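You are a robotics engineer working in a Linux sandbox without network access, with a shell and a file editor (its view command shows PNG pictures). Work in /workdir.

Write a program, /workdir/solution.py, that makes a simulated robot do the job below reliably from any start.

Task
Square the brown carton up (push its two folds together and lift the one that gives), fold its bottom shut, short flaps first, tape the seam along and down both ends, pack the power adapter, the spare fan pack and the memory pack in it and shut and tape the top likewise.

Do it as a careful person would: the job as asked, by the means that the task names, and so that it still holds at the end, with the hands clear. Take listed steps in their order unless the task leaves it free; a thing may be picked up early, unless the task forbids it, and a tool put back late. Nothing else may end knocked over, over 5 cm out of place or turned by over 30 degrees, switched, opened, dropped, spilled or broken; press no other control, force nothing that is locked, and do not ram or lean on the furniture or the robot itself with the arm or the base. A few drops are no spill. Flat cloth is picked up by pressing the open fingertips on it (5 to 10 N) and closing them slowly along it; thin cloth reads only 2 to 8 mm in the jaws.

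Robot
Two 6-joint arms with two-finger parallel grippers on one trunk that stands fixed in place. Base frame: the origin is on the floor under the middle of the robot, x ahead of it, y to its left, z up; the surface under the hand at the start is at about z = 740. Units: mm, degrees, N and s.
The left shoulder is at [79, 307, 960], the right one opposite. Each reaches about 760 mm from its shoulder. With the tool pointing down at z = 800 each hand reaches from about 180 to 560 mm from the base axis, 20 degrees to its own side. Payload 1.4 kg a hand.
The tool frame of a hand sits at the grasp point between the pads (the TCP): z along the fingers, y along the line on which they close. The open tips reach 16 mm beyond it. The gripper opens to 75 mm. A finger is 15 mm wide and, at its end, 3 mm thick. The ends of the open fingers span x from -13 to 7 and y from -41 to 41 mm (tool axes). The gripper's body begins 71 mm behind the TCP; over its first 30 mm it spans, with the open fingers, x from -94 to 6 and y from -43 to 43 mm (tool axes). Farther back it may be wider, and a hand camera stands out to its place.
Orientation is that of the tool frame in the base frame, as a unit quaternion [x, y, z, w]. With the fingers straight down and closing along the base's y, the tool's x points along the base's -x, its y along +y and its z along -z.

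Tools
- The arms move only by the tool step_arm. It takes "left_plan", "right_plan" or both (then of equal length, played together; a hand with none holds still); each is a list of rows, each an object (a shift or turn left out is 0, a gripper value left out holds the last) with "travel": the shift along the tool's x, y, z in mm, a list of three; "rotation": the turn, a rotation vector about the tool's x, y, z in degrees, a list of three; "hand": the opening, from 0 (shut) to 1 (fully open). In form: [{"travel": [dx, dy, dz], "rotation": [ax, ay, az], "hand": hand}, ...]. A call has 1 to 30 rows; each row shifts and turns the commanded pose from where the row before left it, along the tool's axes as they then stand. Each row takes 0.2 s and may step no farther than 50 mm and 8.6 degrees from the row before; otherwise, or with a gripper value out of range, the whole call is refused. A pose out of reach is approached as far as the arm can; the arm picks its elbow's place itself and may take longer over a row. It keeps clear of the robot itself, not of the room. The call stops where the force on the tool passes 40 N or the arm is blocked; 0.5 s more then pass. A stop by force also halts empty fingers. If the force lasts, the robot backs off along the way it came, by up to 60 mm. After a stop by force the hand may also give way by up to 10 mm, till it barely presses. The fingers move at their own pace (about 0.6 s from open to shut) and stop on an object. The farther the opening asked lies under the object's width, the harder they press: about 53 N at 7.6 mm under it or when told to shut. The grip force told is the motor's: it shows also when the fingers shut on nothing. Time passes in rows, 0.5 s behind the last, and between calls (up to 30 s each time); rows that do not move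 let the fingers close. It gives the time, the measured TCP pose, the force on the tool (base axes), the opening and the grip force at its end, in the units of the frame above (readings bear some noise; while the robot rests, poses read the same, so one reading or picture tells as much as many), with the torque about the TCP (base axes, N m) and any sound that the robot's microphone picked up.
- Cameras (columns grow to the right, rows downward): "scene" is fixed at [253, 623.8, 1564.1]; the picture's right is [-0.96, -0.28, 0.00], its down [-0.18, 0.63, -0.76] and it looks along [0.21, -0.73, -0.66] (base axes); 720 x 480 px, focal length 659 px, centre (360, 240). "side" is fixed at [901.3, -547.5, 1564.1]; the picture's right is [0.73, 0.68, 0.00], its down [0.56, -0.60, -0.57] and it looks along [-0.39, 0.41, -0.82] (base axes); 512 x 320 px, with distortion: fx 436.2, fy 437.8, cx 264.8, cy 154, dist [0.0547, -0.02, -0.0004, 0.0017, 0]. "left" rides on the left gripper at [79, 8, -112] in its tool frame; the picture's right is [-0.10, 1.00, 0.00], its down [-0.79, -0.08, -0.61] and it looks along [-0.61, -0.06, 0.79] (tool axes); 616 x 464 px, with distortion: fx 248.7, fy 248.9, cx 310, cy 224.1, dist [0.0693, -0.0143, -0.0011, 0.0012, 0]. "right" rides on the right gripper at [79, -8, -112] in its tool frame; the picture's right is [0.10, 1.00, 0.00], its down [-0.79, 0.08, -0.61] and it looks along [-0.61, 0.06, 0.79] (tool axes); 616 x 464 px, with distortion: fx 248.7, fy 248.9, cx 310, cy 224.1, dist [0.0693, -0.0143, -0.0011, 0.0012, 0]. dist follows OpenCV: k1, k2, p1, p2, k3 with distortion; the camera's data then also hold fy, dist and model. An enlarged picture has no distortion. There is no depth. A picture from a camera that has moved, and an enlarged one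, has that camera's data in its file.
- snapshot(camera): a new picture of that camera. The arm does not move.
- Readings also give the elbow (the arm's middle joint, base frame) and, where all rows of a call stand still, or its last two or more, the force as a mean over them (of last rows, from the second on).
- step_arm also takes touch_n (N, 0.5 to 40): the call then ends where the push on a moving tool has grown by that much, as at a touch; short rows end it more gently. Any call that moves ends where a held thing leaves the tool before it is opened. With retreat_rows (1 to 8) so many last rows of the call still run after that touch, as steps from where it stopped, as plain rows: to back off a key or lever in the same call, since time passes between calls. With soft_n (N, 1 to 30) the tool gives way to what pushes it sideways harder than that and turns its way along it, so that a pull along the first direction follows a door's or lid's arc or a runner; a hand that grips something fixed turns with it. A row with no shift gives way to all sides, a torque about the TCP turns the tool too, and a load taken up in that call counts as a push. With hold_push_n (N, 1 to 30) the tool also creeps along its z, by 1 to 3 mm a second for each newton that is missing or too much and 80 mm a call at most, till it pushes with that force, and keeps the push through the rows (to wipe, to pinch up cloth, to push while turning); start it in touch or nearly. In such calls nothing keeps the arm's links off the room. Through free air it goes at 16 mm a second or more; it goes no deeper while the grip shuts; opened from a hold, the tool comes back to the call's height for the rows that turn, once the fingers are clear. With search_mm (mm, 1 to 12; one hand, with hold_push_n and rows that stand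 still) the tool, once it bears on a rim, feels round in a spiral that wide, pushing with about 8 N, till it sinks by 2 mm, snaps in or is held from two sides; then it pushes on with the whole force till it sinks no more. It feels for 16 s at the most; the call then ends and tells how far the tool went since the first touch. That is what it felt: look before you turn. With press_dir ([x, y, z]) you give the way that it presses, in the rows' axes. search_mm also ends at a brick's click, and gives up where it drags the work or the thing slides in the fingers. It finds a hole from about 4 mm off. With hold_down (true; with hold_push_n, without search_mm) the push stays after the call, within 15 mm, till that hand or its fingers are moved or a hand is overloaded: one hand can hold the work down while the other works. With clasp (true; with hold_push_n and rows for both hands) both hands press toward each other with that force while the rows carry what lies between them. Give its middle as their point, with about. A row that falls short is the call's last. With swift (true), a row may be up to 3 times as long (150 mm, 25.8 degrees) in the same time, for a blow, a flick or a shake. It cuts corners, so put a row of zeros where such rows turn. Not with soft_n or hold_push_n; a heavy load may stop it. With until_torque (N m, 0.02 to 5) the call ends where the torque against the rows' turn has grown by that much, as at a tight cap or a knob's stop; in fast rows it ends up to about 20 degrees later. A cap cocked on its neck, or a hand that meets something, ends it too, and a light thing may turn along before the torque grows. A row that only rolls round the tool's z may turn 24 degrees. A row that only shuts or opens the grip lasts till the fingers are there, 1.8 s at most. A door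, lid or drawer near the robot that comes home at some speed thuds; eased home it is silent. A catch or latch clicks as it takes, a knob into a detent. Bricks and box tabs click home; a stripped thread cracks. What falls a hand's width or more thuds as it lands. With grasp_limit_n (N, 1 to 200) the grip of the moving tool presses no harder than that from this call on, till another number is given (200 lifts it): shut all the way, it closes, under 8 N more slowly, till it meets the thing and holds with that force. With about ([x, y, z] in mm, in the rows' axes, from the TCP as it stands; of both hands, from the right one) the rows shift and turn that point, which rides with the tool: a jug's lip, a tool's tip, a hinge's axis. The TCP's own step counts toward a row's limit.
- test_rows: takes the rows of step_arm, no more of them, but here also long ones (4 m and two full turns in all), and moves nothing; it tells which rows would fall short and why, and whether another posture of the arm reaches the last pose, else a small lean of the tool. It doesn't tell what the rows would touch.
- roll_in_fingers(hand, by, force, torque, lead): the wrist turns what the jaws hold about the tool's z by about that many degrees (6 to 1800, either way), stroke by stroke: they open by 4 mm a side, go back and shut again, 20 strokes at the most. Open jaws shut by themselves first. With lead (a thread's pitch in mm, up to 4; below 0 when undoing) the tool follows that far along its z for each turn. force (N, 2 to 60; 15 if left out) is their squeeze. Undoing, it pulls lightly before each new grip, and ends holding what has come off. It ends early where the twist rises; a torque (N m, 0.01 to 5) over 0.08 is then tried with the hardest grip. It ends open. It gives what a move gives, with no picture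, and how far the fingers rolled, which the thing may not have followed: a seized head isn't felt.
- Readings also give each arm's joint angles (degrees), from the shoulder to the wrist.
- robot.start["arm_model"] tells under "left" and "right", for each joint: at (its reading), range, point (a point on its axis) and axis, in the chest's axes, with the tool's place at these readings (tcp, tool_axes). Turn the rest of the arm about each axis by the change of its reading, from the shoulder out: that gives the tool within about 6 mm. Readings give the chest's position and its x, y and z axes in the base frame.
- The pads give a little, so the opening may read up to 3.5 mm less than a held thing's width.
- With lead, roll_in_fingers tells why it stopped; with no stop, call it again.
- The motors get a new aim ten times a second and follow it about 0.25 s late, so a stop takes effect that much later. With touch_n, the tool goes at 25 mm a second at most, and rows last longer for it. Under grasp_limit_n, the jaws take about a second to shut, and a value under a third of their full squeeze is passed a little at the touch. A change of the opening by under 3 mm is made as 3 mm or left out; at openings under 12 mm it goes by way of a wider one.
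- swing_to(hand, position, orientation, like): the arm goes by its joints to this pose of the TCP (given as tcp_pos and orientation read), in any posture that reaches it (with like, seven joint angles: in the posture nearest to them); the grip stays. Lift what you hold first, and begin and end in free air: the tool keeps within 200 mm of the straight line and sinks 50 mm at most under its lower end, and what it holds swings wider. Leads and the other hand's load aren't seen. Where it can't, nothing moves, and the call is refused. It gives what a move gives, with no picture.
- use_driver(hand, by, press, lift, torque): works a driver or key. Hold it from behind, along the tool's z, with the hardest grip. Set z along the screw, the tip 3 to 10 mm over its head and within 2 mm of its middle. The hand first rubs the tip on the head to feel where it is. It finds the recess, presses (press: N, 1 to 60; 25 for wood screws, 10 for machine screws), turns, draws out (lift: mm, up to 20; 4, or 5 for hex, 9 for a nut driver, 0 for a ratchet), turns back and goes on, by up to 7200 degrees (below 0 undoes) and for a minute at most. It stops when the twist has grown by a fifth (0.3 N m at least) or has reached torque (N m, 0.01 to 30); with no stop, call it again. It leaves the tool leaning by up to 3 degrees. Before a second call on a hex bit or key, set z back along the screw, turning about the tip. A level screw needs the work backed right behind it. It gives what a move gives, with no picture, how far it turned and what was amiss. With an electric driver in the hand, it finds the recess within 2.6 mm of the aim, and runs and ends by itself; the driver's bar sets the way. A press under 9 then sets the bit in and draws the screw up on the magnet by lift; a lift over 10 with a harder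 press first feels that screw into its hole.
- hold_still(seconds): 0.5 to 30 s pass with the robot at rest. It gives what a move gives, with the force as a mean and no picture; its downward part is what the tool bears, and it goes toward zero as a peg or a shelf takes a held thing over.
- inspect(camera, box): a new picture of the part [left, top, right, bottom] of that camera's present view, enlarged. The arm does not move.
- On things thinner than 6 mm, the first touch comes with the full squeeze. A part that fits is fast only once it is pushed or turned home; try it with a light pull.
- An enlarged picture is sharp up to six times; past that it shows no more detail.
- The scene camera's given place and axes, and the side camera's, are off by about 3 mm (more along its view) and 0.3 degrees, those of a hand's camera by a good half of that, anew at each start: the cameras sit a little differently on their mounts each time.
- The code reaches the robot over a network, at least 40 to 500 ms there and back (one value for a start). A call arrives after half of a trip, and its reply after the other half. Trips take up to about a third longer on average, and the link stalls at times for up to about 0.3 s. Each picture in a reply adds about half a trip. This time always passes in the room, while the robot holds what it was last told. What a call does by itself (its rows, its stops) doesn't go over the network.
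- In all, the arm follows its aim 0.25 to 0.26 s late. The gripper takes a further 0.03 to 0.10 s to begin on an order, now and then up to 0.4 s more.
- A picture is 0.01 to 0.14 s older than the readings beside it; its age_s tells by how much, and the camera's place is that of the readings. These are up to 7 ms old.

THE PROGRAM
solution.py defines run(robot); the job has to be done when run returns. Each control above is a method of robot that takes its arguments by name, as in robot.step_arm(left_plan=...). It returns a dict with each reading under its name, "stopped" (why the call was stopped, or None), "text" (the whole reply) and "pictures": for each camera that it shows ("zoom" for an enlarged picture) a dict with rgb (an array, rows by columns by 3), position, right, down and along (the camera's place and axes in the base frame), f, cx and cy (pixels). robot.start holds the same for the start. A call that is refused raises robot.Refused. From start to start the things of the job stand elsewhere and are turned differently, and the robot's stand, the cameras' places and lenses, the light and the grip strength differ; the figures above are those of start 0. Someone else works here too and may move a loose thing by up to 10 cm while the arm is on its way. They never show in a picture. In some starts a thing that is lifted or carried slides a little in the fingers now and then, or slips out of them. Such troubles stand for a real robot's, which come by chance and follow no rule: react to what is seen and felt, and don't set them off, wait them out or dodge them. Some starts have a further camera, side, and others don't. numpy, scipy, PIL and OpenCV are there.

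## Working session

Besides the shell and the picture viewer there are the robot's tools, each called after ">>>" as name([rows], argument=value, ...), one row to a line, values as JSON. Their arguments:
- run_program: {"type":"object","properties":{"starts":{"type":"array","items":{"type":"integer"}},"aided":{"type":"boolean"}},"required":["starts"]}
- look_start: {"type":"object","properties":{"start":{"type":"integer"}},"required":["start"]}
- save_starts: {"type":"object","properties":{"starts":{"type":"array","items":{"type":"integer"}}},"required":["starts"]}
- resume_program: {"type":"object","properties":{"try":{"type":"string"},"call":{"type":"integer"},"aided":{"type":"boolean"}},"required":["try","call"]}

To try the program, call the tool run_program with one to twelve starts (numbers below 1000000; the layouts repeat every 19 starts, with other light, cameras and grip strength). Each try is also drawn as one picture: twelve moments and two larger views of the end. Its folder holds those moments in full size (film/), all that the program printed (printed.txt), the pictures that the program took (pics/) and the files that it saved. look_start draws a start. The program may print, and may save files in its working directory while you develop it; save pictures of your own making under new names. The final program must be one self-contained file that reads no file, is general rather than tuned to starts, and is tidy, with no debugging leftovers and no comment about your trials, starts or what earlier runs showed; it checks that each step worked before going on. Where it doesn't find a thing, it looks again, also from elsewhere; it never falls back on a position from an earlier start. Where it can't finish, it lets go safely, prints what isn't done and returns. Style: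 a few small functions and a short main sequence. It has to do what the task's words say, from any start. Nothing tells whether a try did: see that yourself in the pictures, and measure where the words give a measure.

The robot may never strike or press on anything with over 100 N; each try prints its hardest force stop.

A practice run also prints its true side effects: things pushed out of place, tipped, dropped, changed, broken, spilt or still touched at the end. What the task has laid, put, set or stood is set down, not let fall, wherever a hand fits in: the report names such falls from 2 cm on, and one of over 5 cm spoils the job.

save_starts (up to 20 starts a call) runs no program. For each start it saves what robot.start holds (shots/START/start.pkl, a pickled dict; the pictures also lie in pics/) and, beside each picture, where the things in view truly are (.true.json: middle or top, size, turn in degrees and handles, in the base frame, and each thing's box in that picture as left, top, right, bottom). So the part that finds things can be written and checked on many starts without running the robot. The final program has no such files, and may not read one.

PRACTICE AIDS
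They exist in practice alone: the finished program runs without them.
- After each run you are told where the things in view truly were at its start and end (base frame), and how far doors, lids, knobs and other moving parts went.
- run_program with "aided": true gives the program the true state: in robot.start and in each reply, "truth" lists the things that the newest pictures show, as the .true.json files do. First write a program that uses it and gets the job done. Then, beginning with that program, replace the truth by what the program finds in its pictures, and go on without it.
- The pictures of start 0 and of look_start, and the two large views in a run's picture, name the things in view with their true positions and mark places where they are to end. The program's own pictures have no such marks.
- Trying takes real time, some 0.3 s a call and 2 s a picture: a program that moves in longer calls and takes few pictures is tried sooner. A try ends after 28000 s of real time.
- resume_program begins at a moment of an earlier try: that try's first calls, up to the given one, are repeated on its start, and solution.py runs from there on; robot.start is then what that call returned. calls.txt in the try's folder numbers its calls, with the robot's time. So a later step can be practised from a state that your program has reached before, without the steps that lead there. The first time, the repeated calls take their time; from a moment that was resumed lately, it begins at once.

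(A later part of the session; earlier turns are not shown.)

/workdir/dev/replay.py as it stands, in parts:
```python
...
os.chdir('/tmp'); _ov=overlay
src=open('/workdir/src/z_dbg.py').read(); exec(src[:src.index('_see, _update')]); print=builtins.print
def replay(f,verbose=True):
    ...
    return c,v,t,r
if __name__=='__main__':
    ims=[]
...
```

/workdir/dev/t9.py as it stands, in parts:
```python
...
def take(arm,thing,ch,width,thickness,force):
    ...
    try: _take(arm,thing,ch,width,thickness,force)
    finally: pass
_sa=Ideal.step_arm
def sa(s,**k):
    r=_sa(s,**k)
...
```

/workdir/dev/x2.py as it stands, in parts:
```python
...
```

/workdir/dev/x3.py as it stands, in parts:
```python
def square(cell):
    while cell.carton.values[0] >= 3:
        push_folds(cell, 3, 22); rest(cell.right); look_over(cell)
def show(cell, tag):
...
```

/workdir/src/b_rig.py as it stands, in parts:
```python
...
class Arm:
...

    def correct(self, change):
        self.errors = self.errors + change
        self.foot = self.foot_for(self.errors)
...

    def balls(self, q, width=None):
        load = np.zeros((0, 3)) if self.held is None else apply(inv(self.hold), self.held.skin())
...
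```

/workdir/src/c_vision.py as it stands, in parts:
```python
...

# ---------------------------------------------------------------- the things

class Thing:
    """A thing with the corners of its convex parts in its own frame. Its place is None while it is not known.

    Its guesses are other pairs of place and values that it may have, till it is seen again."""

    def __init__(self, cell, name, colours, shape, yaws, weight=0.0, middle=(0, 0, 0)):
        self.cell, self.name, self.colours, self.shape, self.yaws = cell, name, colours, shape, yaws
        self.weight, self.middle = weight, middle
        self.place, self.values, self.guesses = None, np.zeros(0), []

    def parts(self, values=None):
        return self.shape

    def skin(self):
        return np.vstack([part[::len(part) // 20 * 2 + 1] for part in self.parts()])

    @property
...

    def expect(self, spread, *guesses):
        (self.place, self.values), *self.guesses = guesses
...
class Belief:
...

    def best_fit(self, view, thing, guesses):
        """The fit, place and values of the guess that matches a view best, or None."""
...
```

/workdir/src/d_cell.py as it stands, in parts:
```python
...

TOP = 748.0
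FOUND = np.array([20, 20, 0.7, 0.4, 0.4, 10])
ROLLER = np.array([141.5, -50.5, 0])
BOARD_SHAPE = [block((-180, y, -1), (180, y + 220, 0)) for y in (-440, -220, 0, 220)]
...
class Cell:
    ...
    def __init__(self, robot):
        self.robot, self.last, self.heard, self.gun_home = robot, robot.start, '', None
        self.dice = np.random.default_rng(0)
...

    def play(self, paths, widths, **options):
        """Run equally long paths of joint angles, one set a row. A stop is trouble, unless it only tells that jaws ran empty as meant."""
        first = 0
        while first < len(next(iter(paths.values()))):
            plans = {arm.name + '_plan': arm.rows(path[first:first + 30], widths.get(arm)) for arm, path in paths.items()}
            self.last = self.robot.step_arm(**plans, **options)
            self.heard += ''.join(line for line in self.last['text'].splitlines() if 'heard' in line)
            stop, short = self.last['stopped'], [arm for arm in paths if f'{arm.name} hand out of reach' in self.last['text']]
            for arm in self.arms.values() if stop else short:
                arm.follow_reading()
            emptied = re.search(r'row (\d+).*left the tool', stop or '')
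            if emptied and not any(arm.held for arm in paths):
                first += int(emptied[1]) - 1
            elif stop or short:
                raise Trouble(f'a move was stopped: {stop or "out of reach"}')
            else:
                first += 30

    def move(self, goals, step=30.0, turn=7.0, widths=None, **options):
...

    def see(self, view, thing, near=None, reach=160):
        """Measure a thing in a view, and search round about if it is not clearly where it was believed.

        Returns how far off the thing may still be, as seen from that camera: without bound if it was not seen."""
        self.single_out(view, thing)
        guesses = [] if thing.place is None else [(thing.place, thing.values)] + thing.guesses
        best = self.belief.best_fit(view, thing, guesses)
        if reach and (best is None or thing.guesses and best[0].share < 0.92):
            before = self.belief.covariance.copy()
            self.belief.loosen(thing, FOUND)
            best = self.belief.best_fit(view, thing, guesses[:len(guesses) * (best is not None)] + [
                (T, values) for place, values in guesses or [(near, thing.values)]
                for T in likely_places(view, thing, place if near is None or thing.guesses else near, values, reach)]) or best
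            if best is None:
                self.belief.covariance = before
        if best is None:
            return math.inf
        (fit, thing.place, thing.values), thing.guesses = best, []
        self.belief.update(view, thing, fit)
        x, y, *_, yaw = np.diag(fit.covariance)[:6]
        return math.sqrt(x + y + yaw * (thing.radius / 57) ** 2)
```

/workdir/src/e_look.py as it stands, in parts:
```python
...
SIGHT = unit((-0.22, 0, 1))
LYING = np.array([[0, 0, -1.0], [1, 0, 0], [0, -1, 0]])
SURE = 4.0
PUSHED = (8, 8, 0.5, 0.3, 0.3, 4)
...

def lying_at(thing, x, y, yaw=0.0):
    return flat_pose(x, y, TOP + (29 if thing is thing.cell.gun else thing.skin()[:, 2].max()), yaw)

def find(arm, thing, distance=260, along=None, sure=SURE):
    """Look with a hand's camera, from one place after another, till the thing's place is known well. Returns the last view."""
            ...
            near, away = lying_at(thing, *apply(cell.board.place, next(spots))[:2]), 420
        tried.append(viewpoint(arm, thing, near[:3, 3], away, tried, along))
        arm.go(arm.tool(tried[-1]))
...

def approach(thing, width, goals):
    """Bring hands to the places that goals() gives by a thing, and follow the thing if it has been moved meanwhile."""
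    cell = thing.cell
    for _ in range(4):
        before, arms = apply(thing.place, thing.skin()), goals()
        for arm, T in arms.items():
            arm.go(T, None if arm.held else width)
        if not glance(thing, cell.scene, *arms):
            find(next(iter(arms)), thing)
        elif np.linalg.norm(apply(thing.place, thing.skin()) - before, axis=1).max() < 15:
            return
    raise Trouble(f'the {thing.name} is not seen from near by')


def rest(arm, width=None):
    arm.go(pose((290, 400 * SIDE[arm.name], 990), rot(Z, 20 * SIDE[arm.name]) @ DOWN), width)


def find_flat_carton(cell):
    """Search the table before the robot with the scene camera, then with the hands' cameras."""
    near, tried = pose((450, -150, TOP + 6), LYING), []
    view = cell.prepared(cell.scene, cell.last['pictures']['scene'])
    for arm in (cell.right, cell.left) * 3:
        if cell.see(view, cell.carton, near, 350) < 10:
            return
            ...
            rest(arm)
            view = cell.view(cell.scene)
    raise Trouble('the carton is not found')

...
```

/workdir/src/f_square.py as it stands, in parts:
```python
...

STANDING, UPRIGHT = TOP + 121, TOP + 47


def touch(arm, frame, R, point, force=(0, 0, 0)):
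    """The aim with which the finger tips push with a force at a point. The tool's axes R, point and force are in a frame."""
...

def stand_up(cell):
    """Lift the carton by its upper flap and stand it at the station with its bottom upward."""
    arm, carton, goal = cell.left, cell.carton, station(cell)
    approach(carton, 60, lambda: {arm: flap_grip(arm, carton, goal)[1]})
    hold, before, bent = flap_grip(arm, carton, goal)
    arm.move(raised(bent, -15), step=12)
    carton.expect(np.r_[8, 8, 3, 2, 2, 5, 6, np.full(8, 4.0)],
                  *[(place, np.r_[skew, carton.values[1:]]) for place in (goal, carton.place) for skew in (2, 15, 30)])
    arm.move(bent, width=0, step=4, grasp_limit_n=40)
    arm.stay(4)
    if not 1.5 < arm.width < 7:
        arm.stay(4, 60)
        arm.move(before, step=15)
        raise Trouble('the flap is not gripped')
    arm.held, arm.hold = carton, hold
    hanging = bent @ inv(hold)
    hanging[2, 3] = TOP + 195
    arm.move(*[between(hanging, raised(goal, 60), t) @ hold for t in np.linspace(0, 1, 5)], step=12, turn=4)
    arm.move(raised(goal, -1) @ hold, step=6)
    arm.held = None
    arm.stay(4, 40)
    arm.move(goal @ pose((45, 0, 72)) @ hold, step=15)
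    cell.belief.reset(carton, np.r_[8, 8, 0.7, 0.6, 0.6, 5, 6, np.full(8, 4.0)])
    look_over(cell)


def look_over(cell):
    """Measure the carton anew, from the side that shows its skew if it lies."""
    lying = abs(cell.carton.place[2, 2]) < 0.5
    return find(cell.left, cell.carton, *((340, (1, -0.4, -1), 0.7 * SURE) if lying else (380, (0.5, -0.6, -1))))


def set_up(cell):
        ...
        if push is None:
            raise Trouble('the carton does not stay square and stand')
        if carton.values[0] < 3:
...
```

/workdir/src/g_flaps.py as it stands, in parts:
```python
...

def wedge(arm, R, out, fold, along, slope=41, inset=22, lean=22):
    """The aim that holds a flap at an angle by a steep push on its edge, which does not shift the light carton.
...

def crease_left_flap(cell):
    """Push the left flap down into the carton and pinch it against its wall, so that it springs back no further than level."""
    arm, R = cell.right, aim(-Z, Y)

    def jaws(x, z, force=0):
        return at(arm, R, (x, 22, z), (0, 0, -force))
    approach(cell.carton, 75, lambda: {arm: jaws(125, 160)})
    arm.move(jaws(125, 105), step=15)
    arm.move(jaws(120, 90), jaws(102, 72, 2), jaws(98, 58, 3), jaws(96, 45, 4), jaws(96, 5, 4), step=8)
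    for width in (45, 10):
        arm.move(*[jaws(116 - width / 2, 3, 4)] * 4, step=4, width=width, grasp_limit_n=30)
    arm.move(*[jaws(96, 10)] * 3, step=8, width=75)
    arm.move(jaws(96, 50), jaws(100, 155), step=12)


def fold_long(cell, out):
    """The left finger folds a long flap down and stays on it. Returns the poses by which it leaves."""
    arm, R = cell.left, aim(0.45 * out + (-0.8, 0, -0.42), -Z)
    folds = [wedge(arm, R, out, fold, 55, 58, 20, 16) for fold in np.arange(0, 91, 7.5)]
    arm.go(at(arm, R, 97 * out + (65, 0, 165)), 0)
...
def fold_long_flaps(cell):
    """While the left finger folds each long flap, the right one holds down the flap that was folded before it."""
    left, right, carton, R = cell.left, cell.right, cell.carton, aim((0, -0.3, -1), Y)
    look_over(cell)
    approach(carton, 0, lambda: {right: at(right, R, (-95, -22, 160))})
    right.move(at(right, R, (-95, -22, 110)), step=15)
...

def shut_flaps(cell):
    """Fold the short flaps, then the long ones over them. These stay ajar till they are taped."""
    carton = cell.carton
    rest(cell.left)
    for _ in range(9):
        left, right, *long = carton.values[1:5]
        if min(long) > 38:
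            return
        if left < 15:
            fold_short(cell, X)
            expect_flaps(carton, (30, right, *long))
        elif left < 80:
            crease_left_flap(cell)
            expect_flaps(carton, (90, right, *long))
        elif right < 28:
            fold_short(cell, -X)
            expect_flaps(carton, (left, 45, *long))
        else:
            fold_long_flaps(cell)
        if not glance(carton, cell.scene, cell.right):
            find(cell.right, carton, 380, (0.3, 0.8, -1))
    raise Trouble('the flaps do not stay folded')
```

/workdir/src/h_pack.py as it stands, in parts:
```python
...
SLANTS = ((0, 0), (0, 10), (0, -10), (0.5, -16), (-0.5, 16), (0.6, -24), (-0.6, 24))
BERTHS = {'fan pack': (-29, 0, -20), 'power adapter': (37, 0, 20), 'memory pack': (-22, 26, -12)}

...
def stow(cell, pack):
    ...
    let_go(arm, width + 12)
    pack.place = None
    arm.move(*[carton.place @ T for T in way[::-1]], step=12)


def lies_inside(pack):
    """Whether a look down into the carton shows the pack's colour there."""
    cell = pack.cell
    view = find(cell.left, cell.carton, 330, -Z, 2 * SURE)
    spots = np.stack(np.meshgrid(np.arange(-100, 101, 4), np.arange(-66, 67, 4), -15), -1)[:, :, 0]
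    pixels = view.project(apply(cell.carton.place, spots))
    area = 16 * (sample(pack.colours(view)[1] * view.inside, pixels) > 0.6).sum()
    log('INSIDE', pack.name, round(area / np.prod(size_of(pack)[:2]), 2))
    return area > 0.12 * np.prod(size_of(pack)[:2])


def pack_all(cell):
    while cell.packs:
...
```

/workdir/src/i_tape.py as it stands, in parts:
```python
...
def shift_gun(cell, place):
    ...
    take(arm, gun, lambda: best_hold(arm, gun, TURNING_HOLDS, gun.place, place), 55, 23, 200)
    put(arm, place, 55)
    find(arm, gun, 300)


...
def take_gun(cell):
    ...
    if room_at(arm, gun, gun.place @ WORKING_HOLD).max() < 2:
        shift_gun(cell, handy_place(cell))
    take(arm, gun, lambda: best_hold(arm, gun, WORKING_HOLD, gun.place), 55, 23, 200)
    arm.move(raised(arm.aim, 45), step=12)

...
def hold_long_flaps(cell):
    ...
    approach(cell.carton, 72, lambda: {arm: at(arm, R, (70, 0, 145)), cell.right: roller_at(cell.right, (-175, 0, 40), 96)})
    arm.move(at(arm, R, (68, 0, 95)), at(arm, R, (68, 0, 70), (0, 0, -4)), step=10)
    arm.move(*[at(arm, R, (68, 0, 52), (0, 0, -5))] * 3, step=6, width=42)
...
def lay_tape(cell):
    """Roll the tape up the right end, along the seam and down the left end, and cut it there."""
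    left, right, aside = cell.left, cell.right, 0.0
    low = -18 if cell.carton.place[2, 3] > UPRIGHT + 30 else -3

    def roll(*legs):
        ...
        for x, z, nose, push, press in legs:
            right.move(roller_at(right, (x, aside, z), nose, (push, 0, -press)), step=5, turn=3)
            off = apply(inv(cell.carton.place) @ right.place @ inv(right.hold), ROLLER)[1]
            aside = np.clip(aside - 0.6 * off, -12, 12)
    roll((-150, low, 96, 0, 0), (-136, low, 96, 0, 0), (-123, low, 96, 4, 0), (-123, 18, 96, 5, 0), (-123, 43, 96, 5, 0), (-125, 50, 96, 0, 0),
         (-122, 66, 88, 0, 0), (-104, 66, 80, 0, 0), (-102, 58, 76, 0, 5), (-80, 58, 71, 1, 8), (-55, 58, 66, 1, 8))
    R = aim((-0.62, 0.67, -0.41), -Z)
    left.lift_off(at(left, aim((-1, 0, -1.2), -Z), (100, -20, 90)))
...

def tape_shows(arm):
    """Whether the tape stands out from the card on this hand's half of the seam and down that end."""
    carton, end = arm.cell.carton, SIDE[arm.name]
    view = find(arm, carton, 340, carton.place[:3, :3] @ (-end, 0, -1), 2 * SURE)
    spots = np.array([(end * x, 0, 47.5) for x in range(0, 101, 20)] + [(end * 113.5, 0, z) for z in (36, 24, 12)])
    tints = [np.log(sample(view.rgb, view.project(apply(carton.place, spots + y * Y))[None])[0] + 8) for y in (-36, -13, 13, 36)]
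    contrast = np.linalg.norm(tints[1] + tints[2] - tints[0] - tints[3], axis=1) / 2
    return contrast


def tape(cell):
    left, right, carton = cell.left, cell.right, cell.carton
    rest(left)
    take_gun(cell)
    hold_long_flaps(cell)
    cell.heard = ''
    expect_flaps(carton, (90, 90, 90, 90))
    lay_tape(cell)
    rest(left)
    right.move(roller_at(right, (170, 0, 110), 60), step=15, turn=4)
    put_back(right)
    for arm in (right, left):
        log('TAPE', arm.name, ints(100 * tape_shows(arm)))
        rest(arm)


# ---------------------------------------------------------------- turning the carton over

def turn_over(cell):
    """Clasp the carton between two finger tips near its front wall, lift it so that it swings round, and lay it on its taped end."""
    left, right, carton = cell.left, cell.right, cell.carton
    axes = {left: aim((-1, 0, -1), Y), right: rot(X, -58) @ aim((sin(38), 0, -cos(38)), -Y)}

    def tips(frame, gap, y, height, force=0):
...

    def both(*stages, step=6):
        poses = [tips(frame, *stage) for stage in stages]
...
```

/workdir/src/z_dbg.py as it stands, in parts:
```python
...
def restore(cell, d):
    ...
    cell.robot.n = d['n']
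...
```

View /workdir/v/a.png

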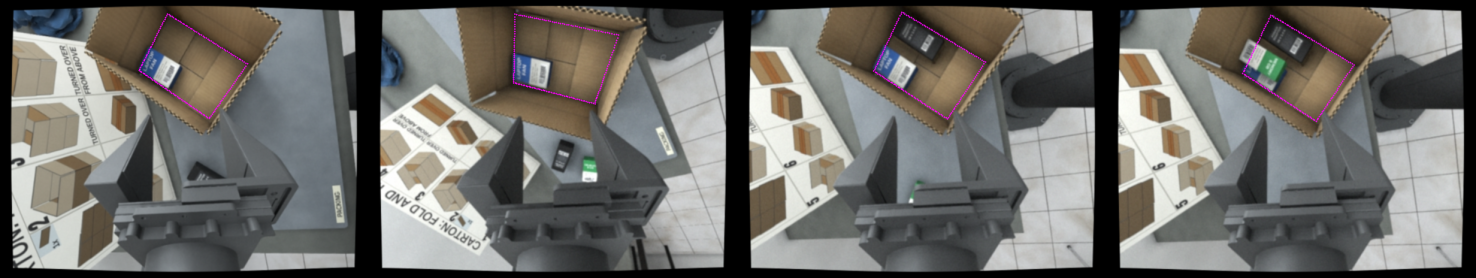

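```bash
cd /workdir && cp -r src dev/src_bak_072 && cat > /tmp/e.py <<'EOF'
exec(open('/workdir/ed.py').read())
func('c_vision.py','best_fit','''
    def best_fits(self, view, thing, guesses):
        """Fit, place and values of each guess that matches a view about as well as any, in the order given."""
        fits = [(self.fit(view, thing, *guess), *guess) for guess in guesses]
        scores = [thing.matches(fit) * fit.share ** 3 * fit.count for fit, *_ in fits]
        return [fit for fit, score in zip(fits, scores) if score > 0.9 * max(scores)]
''','    ')
sub('c_vision.py','''    def skin(self):
        return np.vstack([part[::len(part) // 20 * 2 + 1] for part in self.parts()])
''','''    def skin(self, values=None):
        return np.vstack([part[::len(part) // 20 * 2 + 1] for part in self.parts(values)])
''')
sub('c_vision.py','''    def expect(self, spread, *guesses):''','''    def offset(self, place, values):
        """How far a guess lies from what is believed."""
        return cdist(apply(place, self.skin(values)), apply(self.place, self.skin())).min(1).max()

    def expect(self, spread, *guesses):''')
sub('c_vision.py','''    Its guesses are other pairs of place and values that it may have, till it is seen again."""''','''    Its guesses are other pairs of place and values that it may have, till a view tells them apart."""''')
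func('d_cell.py','see','''
    def see(self, view, thing, near=None, reach=160):
        """Measure a thing in a view, and search round about if it is not clearly where it was believed.

        Returns how far off the thing may still be, as seen from that camera: without bound if it was not seen."""
        self.single_out(view, thing)
        guesses = [] if thing.place is None else [(thing.place, thing.values)] + thing.guesses
        fits = self.belief.best_fits(view, thing, guesses)
        if reach and (not fits or thing.guesses and fits[0][0].share < 0.9):
            before = self.belief.covariance.copy()
            self.belief.loosen(thing, FOUND)
            fits = self.belief.best_fits(view, thing, [fit[1:] for fit in fits] + [
                (T, values) for place, values in guesses or [(near, thing.values)]
                for T in likely_places(view, thing, place if near is None or thing.guesses else near, values, reach)]) or fits
            if not fits:
                self.belief.covariance = before
        if not fits:
            return math.inf
        (fit, thing.place, thing.values), *rivals = fits
        self.belief.update(view, thing, fit)
        rivals = [(nudged(place, rival.change), values + rival.change[6:]) for rival, place, values in rivals]
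        thing.guesses = [rival for rival in rivals if thing.offset(*rival) > 25][:3]
        x, y, *_, yaw = np.diag(fit.covariance)[:6]
        return math.sqrt(x + y + yaw * (thing.radius / 57) ** 2)
''','    ')
func('d_cell.py','play','''
    def play(self, paths, widths, **options):
        """Run equally long paths of joint angles, one set a row. A stop is trouble, unless it only tells that jaws ran empty as meant."""
        first = 0
        while first < len(next(iter(paths.values()))):
            plans = {arm.name + '_plan': arm.rows(path[first:first + 30], widths.get(arm)) for arm, path in paths.items()}
            self.last = self.robot.step_arm(**plans, **options)
            stop, short = self.last['stopped'], [arm for arm in paths if f'{arm.name} hand out of reach' in self.last['text']]
            for arm in self.arms.values() if stop else short:
                arm.follow_reading()
            emptied = re.search(r'row (\\d+) \\((\\w+).*left the tool', stop or '')
            for arm in self.arms.values():
                if arm.held and (emptied and emptied[2] == arm.name or arm.held is not self.carton and arm.width < 8):
                    arm.lose_hold()
            if not emptied and (stop or short):
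                raise Trouble(f'a move was stopped: {stop or "out of reach"}')
            first += int(emptied[1]) - 1 if emptied else 30
''','    ')
sub('d_cell.py',"self.robot, self.last, self.heard, self.gun_home = robot, robot.start, '', None","self.robot, self.last, self.gun_home = robot, robot.start, None")
sub('b_rig.py','''    def balls(self, q, width=None):''','''    def lose_hold(self):
        """What the hand held has slipped out. It is believed to lie below, till it is looked for."""
        thing, self.held = self.held, None
        self.follow_reading()
        thing.fall(self.place @ inv(self.hold))
        raise Trouble(f'the {thing.name} slipped out of the {self.name} hand')

    def balls(self, q, width=None):''')
sub('c_vision.py','''    def correct(self, change):
        if self.place is not None:''','''    def fall(self, place):
        self.expect(FOUND, (lying_at(self, *place[:2, 3], heading(place)), self.values))

    def correct(self, change):
        if self.place is not None:''')
sub('c_vision.py','''    def parts(self, values=None):
        skew,''','''    def fall(self, place):
        """It may stand or lie now, and be skewed."""
        x, y, yaw = *place[:2, 3], heading(place)
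        guesses = [(flat_pose(x, y, STANDING, yaw), skew) for skew in (3, 20)]
        guesses += [(flat_pose(x, y, TOP + 3.5 + 75 * cos(skew), yaw - 90) @ pose(R=LYING), skew) for skew in (3, 20, 45, 88)]
        self.expect(np.r_[20, 20, 3, 1, 1, 10, 8, np.full(8, 5.0)], *[(T, np.r_[skew, np.zeros(8)]) for T, skew in guesses])

    def parts(self, values=None):
        skew,''')
sub('c_vision.py','''# ---------------------------------------------------------------- the things

''','''# ---------------------------------------------------------------- the things

TOP = 748.0
STANDING, UPRIGHT = TOP + 121, TOP + 47
FOUND = np.array([20, 20, 0.7, 0.4, 0.4, 10])
LYING = np.array([[0, 0, -1.0], [1, 0, 0], [0, -1, 0]])


def lying_at(thing, x, y, yaw=0.0):
    return flat_pose(x, y, TOP + (29 if thing is thing.cell.gun else thing.skin()[:, 2].max()), yaw)


''')
sub('d_cell.py','''TOP = 748.0
FOUND = np.array([20, 20, 0.7, 0.4, 0.4, 10])
''','')
sub('e_look.py','''LYING = np.array([[0, 0, -1.0], [1, 0, 0], [0, -1, 0]])
''','')
func('e_look.py','lying_at','')
sub('f_square.py','''STANDING, UPRIGHT = TOP + 121, TOP + 47


''','')
sub('e_look.py','def find(arm, thing, distance=260, along=None, sure=SURE):','def find(arm, thing, distance=260, along=None, sure=SURE, spot=(0, 0, 0)):')
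sub('e_look.py','tried.append(viewpoint(arm, thing, near[:3, 3], away, tried, along))','tried.append(viewpoint(arm, thing, apply(near, spot), away, tried, along))')
func('e_look.py','approach','''
def approach(thing, width, goals):
    """Bring hands to the places that goals() gives by a thing, and follow the thing if it has been moved meanwhile."""
    cell, unmoved = thing.cell, False
    for _ in range(5):
        before, arms = (thing.place, thing.values), goals()
        for arm, T in arms.items():
            arm.go(T, None if arm.held else width)
        seen = glance(thing, cell.scene, *arms)
        if not seen and not unmoved:
            find(next(iter(arms)), thing)
        elif thing.offset(*before) < 15 or not seen:
            return
        unmoved = thing.offset(*before) < 15
    raise Trouble(f'the {thing.name} does not lie still')


def check_hold(arm):
    """Measure how the held thing sits in the jaws, in which it may have slid."""
    cell, thing = arm.cell, arm.held
    cell.belief.reset(thing, np.full(6 + len(thing.values), 5.0))
    if cell.see(cell.view(arm), thing, reach=0) < 2 * SURE:
        arm.hold = inv(thing.place) @ arm.place
''')
sub('e_look.py','''    view = cell.prepared(cell.scene, cell.last['pictures']['scene'])
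''','''    view = cell.view(cell.scene)
''')
func('f_square.py','stand_up','''
def stand_up(cell):
    """Lift the carton by its upper flap and stand it at the station with its bottom upward."""
    arm, carton, goal = cell.left, cell.carton, station(cell)
    approach(carton, 60, lambda: {arm: flap_grip(arm, carton, goal)[1]})
    hold, before, bent = flap_grip(arm, carton, goal)
    arm.move(raised(bent, -15), step=12)
    arm.move(bent, width=0, step=4, grasp_limit_n=40)
    arm.stay(4)
    if not 1.5 < arm.width < 7:
        arm.stay(4, 60)
        arm.move(before, step=15)
        raise Trouble('the flap is not gripped')
    arm.held, arm.hold = carton, hold
    hanging = bent @ inv(hold)
    hanging[2, 3] = TOP + 195
    arm.move(*[between(hanging, raised(goal, 60), t) @ hold for t in np.linspace(0, 1, 5)], step=12, turn=4)
    check_hold(arm)
    set_down(arm, goal)
    look_over(cell)


def set_down(arm, place):
    """Stand the carton level and without pressing on it, which would skew it."""
    carton, T = arm.held, place @ arm.hold
    arm.move(raised(T, 30), step=12, turn=4)
    arm.move(raised(T, 4), step=5)
    carton.fall(place)
    arm.held = None
    arm.stay(4, 40)
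    arm.move(place @ pose((45, 0, 72)) @ arm.hold, step=15)
''')
sub('f_square.py','''        raise Trouble('the carton does not stay square and stand')''','''        raise Trouble('the carton does not stay square')''') if 0 else None
func('g_flaps.py','crease_left_flap','''
def crease_left_flap(cell):
    """Push the left flap down into the carton and pinch it against its wall, so that it springs back no further than level."""
    arm, carton, R = cell.right, cell.carton, aim(-Z, Y)
    entry = 164 - 76 * sin(min(carton.values[1], 32))

    def jaws(x, z, force=0):
        return at(arm, R, (x, 22, z), (0, 0, -force))
    approach(carton, 75, lambda: {arm: jaws(entry, 160)})
    arm.move(jaws(entry, 100), step=15)
    arm.move(jaws(120, 88), jaws(102, 72, 2), jaws(98, 58, 3), jaws(96, 45, 4), jaws(96, 25, 4), step=8)
    if apply(inv(carton.place), arm.tip)[2] < 36:
        arm.move(jaws(96, 5, 4), step=8)
        for width in (45, 10):
            arm.move(*[jaws(116 - width / 2, 3, 4)] * 4, step=4, width=width, grasp_limit_n=30)
        arm.move(*[jaws(96, 10)] * 3, step=8, width=75)
        expect_flaps(carton, (92, *carton.values[2:5]))
    arm.move(jaws(96, 50), jaws(100, 155), step=12)
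''')
func('g_flaps.py','shut_flaps','''
def shut_flaps(cell):
    """Fold the short flaps, then the long ones over them. These stay ajar till they are taped.

    A short flap jams in a skewed carton, but squares it as it springs back."""
    carton = cell.carton
    rest(cell.left)
    for turn in range(12):
        skew, left, right, *long = carton.values[:5]
        if min(long) > 38:
            return
        if left < 15 or left < 60 and abs(skew) > 3.5 + turn:
            fold_short(cell, X)
            expect_flaps(carton, (30, right, *long))
        elif left < 80:
            crease_left_flap(cell)
        elif right < 28:
            fold_short(cell, -X)
            expect_flaps(carton, (left, 42, *long))
        else:
            recentre(cell)
            fold_long_flaps(cell)
        if not glance(carton, cell.scene, cell.right):
            find(cell.right, carton, 380, (0.3, 0.8, -1))
    raise Trouble('the flaps do not stay folded')
''')
sub('g_flaps.py','''    left, right, carton, R = cell.left, cell.right, cell.carton, aim((0, -0.3, -1), Y)
    look_over(cell)
''','''    left, right, carton, R = cell.left, cell.right, cell.carton, aim((0, -0.3, -1), Y)
''')
# ---- clasping part
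s=open('/workdir/src/i_tape.py').read(); s=s[:s.index('\n\n# ---------------------------------------------------------------- turning the carton over')]; open('/workdir/src/i_tape.py','w').write(s)
open('/workdir/src/f_turn.py','w').write('''

# ---------------------------------------------------------------- sliding and turning the carton between two finger tips

FINGER_AXES = {'left': aim((-1, 0, -1), Y) @ rot(Z, 20), 'right': rot(X, -58) @ aim((sin(38), 0, -cos(38)), -Y) @ rot(Z, 20)}


def footing(T):
    """Level frame on the board under a pose."""
    return flat_pose(*T[:2, 3], TOP, heading(T))


def clasping(cell, frame, gap, y, height, force=0):
    """The aims of both hands at the carton's ends. They touch with a corner of their tips, on which it can swing."""
    return {arm: touch(arm, frame, FINGER_AXES[name], (SIDE[name] * gap, y, height), (-SIDE[name] * force, 0, force / 16))
            for name, arm in cell.arms.items()}


def clasp(cell, *stages, step=6):
    aims = [clasping(cell, *stage) for stage in stages]
    cell.move({arm: [stage[arm] for stage in aims] for arm in cell.arms.values()}, step=step)


def recentre(cell):
    """Look the carton over, and slide it back to the station if it has strayed."""
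    carton, goal = cell.carton, footing(station(cell))
    for _ in range(3):
        look_over(cell)
        stray = inv(goal) @ footing(carton.place)
        if np.linalg.norm(stray[:2, 3]) < 50 and abs(heading(stray)) < 8:
            return
        height = 95 if carton.place[2, 3] > UPRIGHT + 30 else 70
        approach(carton, 0, lambda: clasping(cell, footing(carton.place), 160, 0, height + 35))
        frame = footing(carton.place)
        clasp(cell, (frame, 135, 0, height), (frame, 114, 0, height), *[(between(frame, goal, t), 114, 0, height, 6) for t in np.linspace(0, 1, 4)])
        carton.expect(np.r_[10, 10, 0.7, 0.6, 0.6, 5, np.full(9, 3.0)], (goal @ inv(frame) @ carton.place, carton.values))
        clasp(cell, (goal, 114, 0, height), (goal, 150, 0, height + 10), (goal, 165, 0, height + 60), step=8)
        rest(cell.right)


def roll_over(cell):
    """Clasp the carton near its front wall, lift it so that it swings round, and roll it over an edge onto its taped end."""
    carton, goal = cell.carton, footing(station(cell))

    def pivot():
        return apply(inv(footing(carton.place)) @ carton.place, (0, 55, -26))[1:]
    approach(carton, 0, lambda: clasping(cell, footing(carton.place), 160, *pivot() + (0, 10)))
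    frame, start, values = footing(carton.place), pivot(), carton.values
    lift = [(y, height) for y, height in ((55, 110), (50, 125), (40, 140), (30, 155), (20, 170), (20, 185)) if height > start[1] + 10]
    down = [((0, 60, -4) - rot(X, a) @ (0, -136.5, 71.5))[1:] for a in (104, 118, 130, 142, 155, 168, 180)]
    carton.expect(np.r_[10, 12, 0.7, 0.6, 0.6, 5, 2, np.full(8, 4.0)],
                  (goal @ pose((0, -20, UPRIGHT - TOP)), np.r_[-values[0], values[[5, 6, 8, 7, 1, 2, 4, 3]]]),
                  (goal @ pose((0, -20, 78.5), rot(X, 90)), values), (goal @ pose((0, 0, STANDING - TOP)), values))
    clasp(cell, (frame, 114, *start), (frame, 114, *start, 8))
    clasp(cell, *[(frame, 114, *point, 8) for point in lift], (goal, 114, 90, 172, 8))
    clasp(cell, *[(goal, 114, *point, 8) for point in down])
    clasp(cell, *[(goal, gap, *down[-1] + (0, up)) for gap, up in ((114, 4), (150, 12), (165, 60))], step=8)
    rest(cell.right)


def turn_over(cell):
    for _ in range(4):
        look_over(cell)
        if min(cell.carton.values[7:]) > 60:
            return
        roll_over(cell)
    raise Trouble('the carton does not turn over')
''')
# ---- packing
sub('h_pack.py',"BERTHS = {'fan pack': (-29, 0, -20), 'power adapter': (37, 0, 20), 'memory pack': (-22, 26, -12)}","BERTHS = {'power adapter': (37, 0, 20), 'fan pack': (-29, 0, -20), 'memory pack': (-22, 26, -12)}")
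func('h_pack.py','lies_inside','''
def lies_inside(pack):
    """Whether a look down into the carton shows the pack's colour there."""
    cell = pack.cell
    view = find(cell.left, cell.carton, 330, -Z, 2 * SURE)
    spots = np.stack(np.meshgrid(np.arange(-106, 107, 4), np.arange(-72, 73, 4), -15), -1)[:, :, 0]
    marked = pack.colours(view)[1] * (1 - carton_colours(view)[0]) * view.inside
    area = 16 * (sample(marked, view.project(apply(cell.carton.place, spots))) > 0.5).sum()
    log('INSIDE', pack.name, round(area / np.prod(size_of(pack)[:2]), 2))
    return area > 0.22 * np.prod(size_of(pack)[:2])
''')
func('h_pack.py','pack_one','') if 0 else None
func('h_pack.py','pack_in','') if 0 else None
func('h_pack.py','pack_all','''
def pack_in(cell, name):
    """Get the pack of this name into the carton. One that is not known to lie outside is first looked for there."""
    pack, = (pack for pack in cell.packs if pack.name == name)
    for _ in range(4):
        if (pack.place is None or box_gap(pack.place[:3, 3], cell.carton.box()) < 10) and lies_inside(pack):
            cell.packs.remove(pack)
            return
        find(cell.left, pack, 280)
        for _ in range(3):
            if not packable(pack, pack.place):
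                park(pack)
        stow(cell, pack)
    raise Trouble(f'the {name} does not end up in the carton')
''')
sub('h_pack.py',"    pack.place = None\n    arm.move(*[carton.place @ T for T in way[::-1]], step=12)","    arm.move(*[carton.place @ T for T in way[::-1]], step=12)")
# ---- taping
sub('i_tape.py','''    arm.move(at(arm, R, (68, 0, 95)),''','''    check_hold(cell.right)
    arm.move(at(arm, R, (68, 0, 95)),''')
func('i_tape.py','tape_shows','''
def tape_shows(arm):
    """Whether the tape stands out from the card on this hand's half of the seam and down that end."""
    carton, end, shown = arm.cell.carton, SIDE[arm.name], np.zeros(2, bool)
    spots = np.array([[(end * x, 0, 47.5) for x in (10, 50, 90)], [(end * 113.5, 0, z) for z in (35, 27, 19)]])
    for aside in (0, 0.8, -0.8):
        view = find(arm, carton, 310, carton.place[:3, :3] @ (-1.5 * end, aside, -1), 3 * SURE, (80 * end, 0, 20))
        pixels = np.array([view.project(apply(carton.place, spots + y * Y)) for y in (-42, -9, 9, 42)])
        tints = np.log(sample(view.rgb, pixels) + 8)
        contrast = np.linalg.norm(tints[1] + tints[2] - tints[0] - tints[3], axis=-1) / 2 * sample(view.inside, pixels).min(0)
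        log('TAPE', arm.name, ints(100 * contrast.ravel()))
        shown |= np.median(contrast, 1) > 0.13
        if shown.all():
            break
    rest(arm)
    return shown.all() and min(carton.values[3:5]) > 80
''')
func('i_tape.py','tape','''
def tape(cell):
    left, right, carton = cell.left, cell.right, cell.carton
    for _ in range(3):
        if min(carton.values[3:5]) > 80 and tape_shows(right) and tape_shows(left):
            return
        rest(right)
        recentre(cell)
        rest(left)
        take_gun(cell)
        hold_long_flaps(cell)
        expect_flaps(carton, (90, 90, 90, 90))
        lay_tape(cell)
        rest(left)
        right.move(roller_at(right, (170, 0, 110), 60), step=15, turn=4)
        put_back(right)
    raise Trouble('the tape does not hold')


def return_gun(cell):
    for _ in range(3):
        find(cell.right, cell.gun, 300)
        if cell.gun.offset(cell.gun_home, cell.gun.values) < 25:
            return
        shift_gun(cell, cell.gun_home)
    raise Trouble('the tape gun is not back in its place')
''')
sub('i_tape.py','''    put(arm, place, 55)
    find(arm, gun, 300)
''','''    put(arm, place, 55)
''')
sub('i_tape.py','''        shift_gun(cell, handy_place(cell))
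''','''        shift_gun(cell, handy_place(cell))
        find(arm, gun, 300)
''')
open('/workdir/src/j_main.py','w').write('''

# ---------------------------------------------------------------- the job

def draw_back(arm):
    """Set down what a hand holds, and lift the hand clear."""
    above = arm.eased(raised(arm.place @ pose((0, 0, -25)), 60), margin=4)
    if arm.pressing:
        arm.lift_off(above)
    elif arm.held is arm.cell.carton:
        set_down(arm, station(arm.cell))
    elif arm.held:
        arm.move(above, step=12)
        put_back(arm)
    else:
        arm.follow_reading()
        if arm.cell.last[arm.name + '_grip_force'] > 5 and arm.width > 1.5:
            arm.stay(4, arm.width + 30)
        arm.move(above, step=12)


def withdraw(cell):
    """Bring both hands to rest, empty."""
    for action, arm in itertools.product((draw_back, rest), (cell.left, cell.right)):
        for _ in range(3):
            try:
                action(arm)
                break
            except (Trouble, cell.robot.Refused):
                arm.follow_reading()


def attempt(cell, step, *arguments, tries=5):
    """Do a step; after trouble draw back, look at the carton and take the step up again. Tells whether it was done."""
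    for count in range(tries):
        try:
            if count and step is not survey:
                doubt_flaps(cell.carton)
                look_over(cell)
            step(cell, *arguments)
            return True
        except (Trouble, cell.robot.Refused) as trouble:
            print(f'Trouble: {trouble}.')
            withdraw(cell)
    return False


STEPS = [('find the things', survey), ('make room', make_room), ('square the carton up', set_up),
         ('fold its bottom shut', shut_flaps), ('tape its bottom', tape), ('turn it over', turn_over),
         *[(f'pack the {name}', pack_in, name) for name in BERTHS],
         ('fold its top shut', shut_flaps), ('tape its top', tape)]


def run(robot):
    cell, left_to_do = Cell(robot), list(STEPS)
    while left_to_do and attempt(cell, *left_to_do[0][1:]):
        left_to_do.pop(0)
    if cell.gun_home is not None and not attempt(cell, return_gun):
        left_to_do.append(('put the tape gun back',))
    withdraw(cell)
    print('Not done: ' + ', '.join(step[0] for step in left_to_do) + '.' if left_to_do else 'The carton is packed and taped.')
''')
sub('g_flaps.py','''def wedge(arm,''','''def doubt_flaps(carton):
    """After trouble, the upper flaps of the standing carton may be at any stage of their folding."""
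    if not carton.guesses and carton.place[2, 2] > 0.5:
        expect_flaps(carton, carton.values[1:5], (0, 0, 0, 0), (30, 0, 0, 0), (92, 0, 0, 0), (92, 42, 0, 0), (92, 85, 50, 0), (92, 85, 50, 50), (90, 90, 90, 90))


def wedge(arm,''')
EOF
python3 /tmp/e.py; cat dev/fake.py; cat dev/t10.py; grep -n "heard" src/*.py
```

```text
"""Ideal robot and ideal looks for reach and clearance checks."""
exec(open('/workdir/dev/lib.py').read())
class Ideal:
    Refused=RuntimeError
    def __init__(s,start):
        s.start=start; s.T={h:pose(start[h+'_tcp_pos'],Rotation.from_quat(start[h+'_orientation']).as_matrix()) for h in SIDE}; s.w={h:75 for h in SIDE}; s.rows=s.calls=s.pics=0; s.cell=None
    def reply(s):
        r=dict(stopped=None,text='heard: rip, rip, rip, snap',pictures=s.start['pictures'],time=0)
        for h in SIDE:
            T=s.T[h]
            if s.cell and s.cell.arms[h].held is not None:
                a=s.cell.arms[h]; q=joints_for(h,T); T=link_frames(h,q+a.sag(q))[-1]
            r.update({h+'_tcp_pos':T[:3,3].tolist(),h+'_orientation':Rotation.from_matrix(T[:3,:3]).as_quat(),h+'_gripper_width':s.w[h],h+'_wrist_force':[0,0,0],h+'_torque':[0,0,0]})
        return r
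    def step_arm(s,left_plan=None,right_plan=None,**k):
        s.calls+=1; s.rows+=len(left_plan or right_plan)
        for h,p in (('left',left_plan),('right',right_plan)):
            for r in p or []:
                assert np.linalg.norm(r['travel'])<=50 and np.linalg.norm(r['rotation'])<=8.6,r
                s.T[h]=s.T[h]@pose(r['travel'],from_rotvec(r['rotation']))
                if 'hand' in r: s.w[h]=r['hand']*75
        return s.reply()
    def snapshot(s,camera): s.pics+=1; return s.reply()
    def hold_still(s,seconds): return s.reply()
def ideal_cell(s):
    st=load(f'/workdir/shots/{s}/start.pkl'); r=Ideal(st); c=Cell(r); r.cell=c; T=things(s)
    b=np.array(T['grey work board']['centre'],float); t=T.get('brown carton',{'centre':b+(-30,75,0),'yaw':-90})
    true={c.board:flat_pose(b[0],b[1],TOP,0),c.gun:flat_pose(b[0]-4,b[1]-308,777,6),
          c.carton:flat_pose(*t['centre'][:2],TOP,t['yaw']+90)@pose((0,0,3.5),LYING)@pose((-75,-2.6,0))}
    for p in c.packs:
        t=T[{'fan pack':'spare fan pack'}.get(p.name,p.name)]; true[p]=lying_at(p,*t['centre'][:2],t['yaw']+90)
    def see(view,thing,near=None,reach=0):
        thing.guesses=[]
        if thing in true: thing.place=true.pop(thing)
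        c.belief.reset(thing,np.full(6+len(thing.values),0.5)); return 1.0
    c.see=see; c.prepared=lambda e,p:None
    return c
import sys; args=sys.argv[1:]; sys.argv=['x']
exec(open('/workdir/dev/t9.py').read().split('for s in (map')[0])
park=_park
Arm.lift_off=lambda s,*p:s.move(*p)
_rows=Arm.rows; low={}
def rows(self,path,width):
    st=[f.name for f in traceback.extract_stack()]
    n=[x for x in st if x in ('lay_tape','hold_long_flaps','turn_over','take_gun','tape')]
    if n and 'go' not in st:
        k=n[-1][:6]+self.name[0]; g=self.clearance(path,boxes=self.cell.obstacles(but=[self.cell.carton,self.cell.gun])[(n[-1] in('take_gun','tape')):]).min()
        a,b=low.get(k,(99,99)); low[k]=(min(a,int(joint_margin(path).min())),min(b,int(g)))
    return _rows(self,path,width)
Arm.rows=rows
for s in (map(int,args) if args else range(19)):
    c=ideal_cell(s); t0=time.time(); low.clear()
    try:
        survey(c); make_room(c); rest(c.left); g0=c.gun.place
        c.carton.place=station(c); c.carton.values=np.r_[0,90,90,50,50,np.zeros(4)]
        tape(c); print(s,nudge_between(g0,c.gun.place)[[0,1,5]].round(),end=' '); turn_over(c); print(*[f'{k}{v}' for k,v in low.items()]); low.clear(); c.packs=[]
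        c.carton.values[1:5]=90,90,50,50; tape(c); shift_gun(c,c.gun_home); print('     ',*[f'{k}{v}' for k,v in low.items() if min(v)<15])
    except Trouble as e: print(s,e,[(f.name,f.lineno) for f in traceback.extract_tb(e.__traceback__)[1:5]])
```

```bash
cd /workdir && cat > /tmp/e.py <<'EOF'
exec(open('/workdir/ed.py').read())
func('e_look.py','approach','''
def approach(thing, width, goals):
    """Bring hands to the places that goals() gives by a thing, and follow the thing if it has been moved meanwhile."""
    cell, settled = thing.cell, False
    for _ in range(5):
        before, arms = (thing.place, thing.values), goals()
        for arm, T in arms.items():
            arm.go(T, None if arm.held else width)
        if settled:
            return
        seen = glance(thing, cell.scene, *arms)
        if not seen:
            find(next(iter(arms)), thing)
        settled = thing.offset(*before) < 15
        if seen and settled:
            return
    raise Trouble(f'the {thing.name} does not lie still')
''')
func('f_turn.py','recentre','''
def recentre(cell):
    """Slide the carton back to the station if it has strayed."""
    carton, goal = cell.carton, footing(station(cell))
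    stray = inv(goal) @ footing(carton.place)
    if np.linalg.norm(stray[:2, 3]) < 55 and abs(heading(stray)) < 8:
        return
    height = 95 if carton.place[2, 3] > UPRIGHT + 30 else 70
    approach(carton, 0, lambda: clasping(cell, footing(carton.place), 160, 0, height + 35))
    frame = footing(carton.place)
    carton.expect(np.r_[10, 10, 0.7, 0.6, 0.6, 5, np.full(9, 3.0)], (goal @ inv(frame) @ carton.place, carton.values))
    clasp(cell, (frame, 135, 0, height), (frame, 114, 0, height), *[(between(frame, goal, t), 114, 0, height, 6) for t in np.linspace(0, 1, 4)])
    clasp(cell, (goal, 114, 0, height), (goal, 150, 0, height + 10), (goal, 165, 0, height + 60), step=8)
    rest(cell.right)
    look_over(cell)
    rest(cell.left)
''')
sub('g_flaps.py','''            return
        if left < 15''','''            return
        recentre(cell)
        if left < 15''')
sub('g_flaps.py','''            recentre(cell)
            fold_long_flaps(cell)''','''            fold_long_flaps(cell)''')
sub('g_flaps.py','''aim((0, -0.3, -1), Y)
''','''aim((0, -0.3, -1), Y)
    look_over(cell)
''')
sub('i_tape.py','''        rest(right)
        recentre(cell)
''','''        recentre(cell)
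''')
sub('h_pack.py','''    """Get the pack of this name into the carton. One that is not known to lie outside is first looked for there."""
''','')
sub('h_pack.py','''if (pack.place is None or box_gap(pack.place[:3, 3], cell.carton.box()) < 10) and lies_inside(pack):
            cell.packs.remove(pack)
            return
''','''if box_gap(pack.place[:3, 3], cell.carton.box()) < 10 and lies_inside(pack):
            cell.packs.remove(pack)
            return
        recentre(cell)
''')
sub('i_tape.py','''            right.move(roller_at(right, (x, aside, z), nose, (push, 0, -press)), step=5, turn=3)
''','''            try:
                right.move(roller_at(right, (x, aside, z), nose, (push, 0, -press)), step=5, turn=3)
            except Trouble:
                if right.held is None:
                    raise
''')
sub('i_tape.py','''and cut it there."""''','''and cut it there.

    Once the tape sticks, the gun cannot leave before the cut, so it goes on after a stop."""''')
s=open('/workdir/src/z_dbg.py').read()
s=s.replace("    cell.robot.n = d['n']\n","    cell.robot.n = d['n']; cell.packs = [p for p in cell.packs if p.name in d['items']]\n")
s=s.replace("""    finally:
        if VERBOSE""","""    finally:
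        watch(self, sys._getframe(1).f_code.co_name)
        if VERBOSE""")
s+='''_was = {}
def watch(cell, how):
    for name, t in truth(cell).items():
        if name in NAMES.values() or name == 'brown carton':
            p, held = np.array(t['centre']), any(a.held and NAMES.get(a.held.name, 'brown carton') == name for a in cell.arms.values())
            if name in _was and not held and not _was[name][1] and np.linalg.norm(p - _was[name][0]) > 20 and (name != 'brown carton' or how == 'go' == _was[name][2] ):
                log('MOVED', name, ints(_was[name][0]), '->', ints(p), 'in', how, 'call', _was[name][3], cell.robot.n)
            _was[name] = p, held, how, cell.robot.n
    for a in cell.arms.values():
        if a.held: _was.pop(NAMES.get(a.held.name, 'brown carton'), None)
_check_hold = check_hold
def check_hold(arm):
    h = arm.hold; _check_hold(arm); d = h @ inv(arm.hold); log('HOLD', arm.held.name, ints(d[:3, 3]), ints(rotvec(d[:3, :3])))
_Trouble_init = Trouble.__init__
def _ti(self, *a):
    _Trouble_init(self, *a); log('TROUBLE', a[0][:110], '<', ' '.join(f.name for f in traceback.extract_stack()[::-1][1:9] if f.name not in ('play', 'move', 'attempt', 'run', '<lambda>'))[:90])
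Trouble.__init__ = _ti
'''
open('/workdir/src/z_dbg.py','w').write(s)
open('/workdir/dev/x2.py','w').write('''
def doing(cell, step, *a):
    if not attempt(cell, step, *a): raise RuntimeError('gave up')
    log('STATE', against_truth(cell.carton))
LABELS = 'surveyed room standing shut taped turned pack1 pack2 packed shut2 taped2'.split()
def run(robot):
    steps(begin(robot), *[(n, lambda c, s=s: doing(c, *s[1:])) for n, s in zip(LABELS, STEPS)], ('home', lambda c: doing(c, return_gun)), ('end', withdraw))
''')
EOF
python3 /tmp/e.py; ./mk.sh x2.py; cat dev/t9.py
```

```text
exec(open('/workdir/dev/fake.py').read())
log=lambda *a:0; ints=lambda v:''; tape_shows=lambda a:0; lies_inside=lambda p:True
import traceback,sys
Arm.pushing=lambda s,T,f,p=None:T
_take=take
def take(arm,thing,ch,width,thickness,force):
    arm.cell.robot.thick=thickness
    try: _take(arm,thing,ch,width,thickness,force)
    finally: pass
_sa=Ideal.step_arm
def sa(s,**k):
    r=_sa(s,**k)
    for h in SIDE:
        if 'grasp_limit_n' in k and k.get(h+'_plan') and s.w[h]==0: s.w[h]=getattr(s,'thick',3); s.thick=3
    return s.reply()
Ideal.step_arm=sa
_parking=parking
_park=park
def park(p):
    T=_parking(p.cell.left,p); a='L'
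    if T is None: T=_parking(p.cell.right,p); a='R'
    print(a,' ',p.name[:3],'way' if in_the_way(p,p.place)>0 else 'reach',*p.place[:2,3].round().astype(int),round(heading(p.place)),'->',*(['NONE'] if T is None else [*T[:2,3].round().astype(int),round(heading(T))]),end=';'); return _park(p)
for s in (map(int,sys.argv[1:]) if sys.argv[1:] else range(19)):
    c=ideal_cell(s); t0=time.time()
    try:
        survey(c); make_room(c); rest(c.left)
        print(' |',end='')
        c.carton.place=station(c); c.carton.place[2,3]=UPRIGHT; c.carton.values=np.r_[0,np.zeros(4),np.full(4,90.)]
        pack_all(c); print(' OK',s)
    except Trouble as e: print(s,e,[(f.name,f.lineno) for f in traceback.extract_tb(e.__traceback__)[1:5]])
```

```bash
cd /workdir && cat > dev/t14.py <<'EOF'
"""t14.py [layouts]: whole job on the ideal robot; least joint margin, clearance and most easing per function"""
import sys; args=sys.argv[1:]; sys.argv=['x']
exec(open('/workdir/dev/t9.py').read().split('_parking=parking')[0])
tape_shows=lambda a:True
Arm.lift_off=lambda s,*p:(setattr(s,'pressing',False),s.move(*p))
_rows,_eased=Arm.rows,Arm.eased; low={}
FN=('lay_tape','hold_long_flaps','roll_over','recentre','stand_up','fold_short','crease_left_flap','fold_long','fold_long_flaps','push_folds')
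def where():
    st=[f.name for f in traceback.extract_stack()]; n=[x for x in st if x in FN]
    return n[-1][:9] if n else None,'go' in st
def note(k,i,v): a=low.setdefault(k,[99,99,99]); a[i]=min(a[i],int(v))
def rows(self,path,width):
    n,go=where()
    if n and not go:
        note(n+self.name[0].upper(),0,joint_margin(path).min())
        note(n+self.name[0].upper(),1,self.clearance(path,boxes=self.cell.obstacles(but=[self.cell.carton,self.cell.gun])[n=='push_fold':]).min())
    return _rows(self,path,width)
def eased(self,T,*a,**k):
    E=_eased(self,T,*a,**k); n,_=where()
    if n: note(n+self.name[0].upper(),2,-np.linalg.norm(nudge_between(T,E)[3:]))
    return E
Arm.rows,Arm.eased=rows,eased
def report(): r=' '.join(f'{k}{v}'.replace(' ','') for k,v in low.items() if v[0]<6 or v[1]<6 or v[2]<-18); low.clear(); return r
def one(s):
    c=ideal_cell(s)
    try:
        for name,f,*a in STEPS: f(c,*a)
        return_gun(c); return f'{s} OK {c.robot.rows} '+report()
    except Trouble as e: return f'{s} {e} {[(f.name,f.lineno) for f in traceback.extract_tb(e.__traceback__)[1:5]]} '+report()
if __name__=='__main__':
    import multiprocessing as mp
    with mp.Pool(4) as p:
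        for r in p.imap(one,list(map(int,args)) if args else range(19)): print(r)
EOF
nproc; time OMP_NUM_THREADS=1 python3 dev/t14.py
```

```text
2multiprocessing.pool.RemoteTraceback: 
"""
Traceback (most recent call last):
  File "/workdir/dev/t14.py", line 27, in one
    for name,f,*a in STEPS: f(c,*a)
                            ~^^^^^^
  File "/workdir/src/i_tape.py", line 120, in tape
    put_back(right)
    ~~~~~~~~^^^^^^^
  File "/workdir/src/h_pack.py", line 50, in put_back
    put(arm, arm.source, min(arm.width + 30, 75))
    ~~~^^^^^^^^^^^^^^^^^^^^^^^^^^^^^^^^^^^^^^^^^^
  File "/workdir/src/h_pack.py", line 43, in put
    let_go(arm, width)
    ~~~~~~^^^^^^^^^^^^
  File "/workdir/src/h_pack.py", line 35, in let_go
    arm.stay(5, width)
    ~~~~~~~~^^^^^^^^^^
  File "/workdir/src/b_rig.py", line 108, in stay
    self.cell.play({self: np.tile(self.order, (rows, 1))}, {self: width}, **options)
    ~~~~~~~~~~~~~~^^^^^^^^^^^^^^^^^^^^^^^^^^^^^^^^^^^^^^^^^^^^^^^^^^^^^^^^^^^^^^^^^^
  File "/workdir/src/d_cell.py", line 35, in play
    self.last = self.robot.step_arm(**plans, **options)
                ~~~~~~~~~~~~~~~~~~~^^^^^^^^^^^^^^^^^^^^
  File "<string>", line 12, in sa
  File "<string>", line 19, in step_arm
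AssertionError: {'travel': [27.380724365064907, 15.94329038525052, 6.600505120437823], 'rotation': [-4.1283054081242545, 2.5637247078082295, 8.699044318355453], 'hand': 0.7066666666666667}
"""

The above exception was the direct cause of the following exception:

Traceback (most recent call last):
  File "/workdir/dev/t14.py", line 33, in <module>
    for r in p.imap(one,list(map(int,args)) if args else range(19)): print(r)
             ~~~~~~^^^^^^^^^^^^^^^^^^^^^^^^^^^^^^^^^^^^^^^^^^^^^^^^
AssertionError: {'travel': [27.380724365064907, 15.94329038525052, 6.600505120437823], 'rotation': [-4.1283054081242545, 2.5637247078082295, 8.699044318355453], 'hand': 0.7066666666666667}

real	0m14.973s
user	0m28.358s
sys	0m0.566s
```

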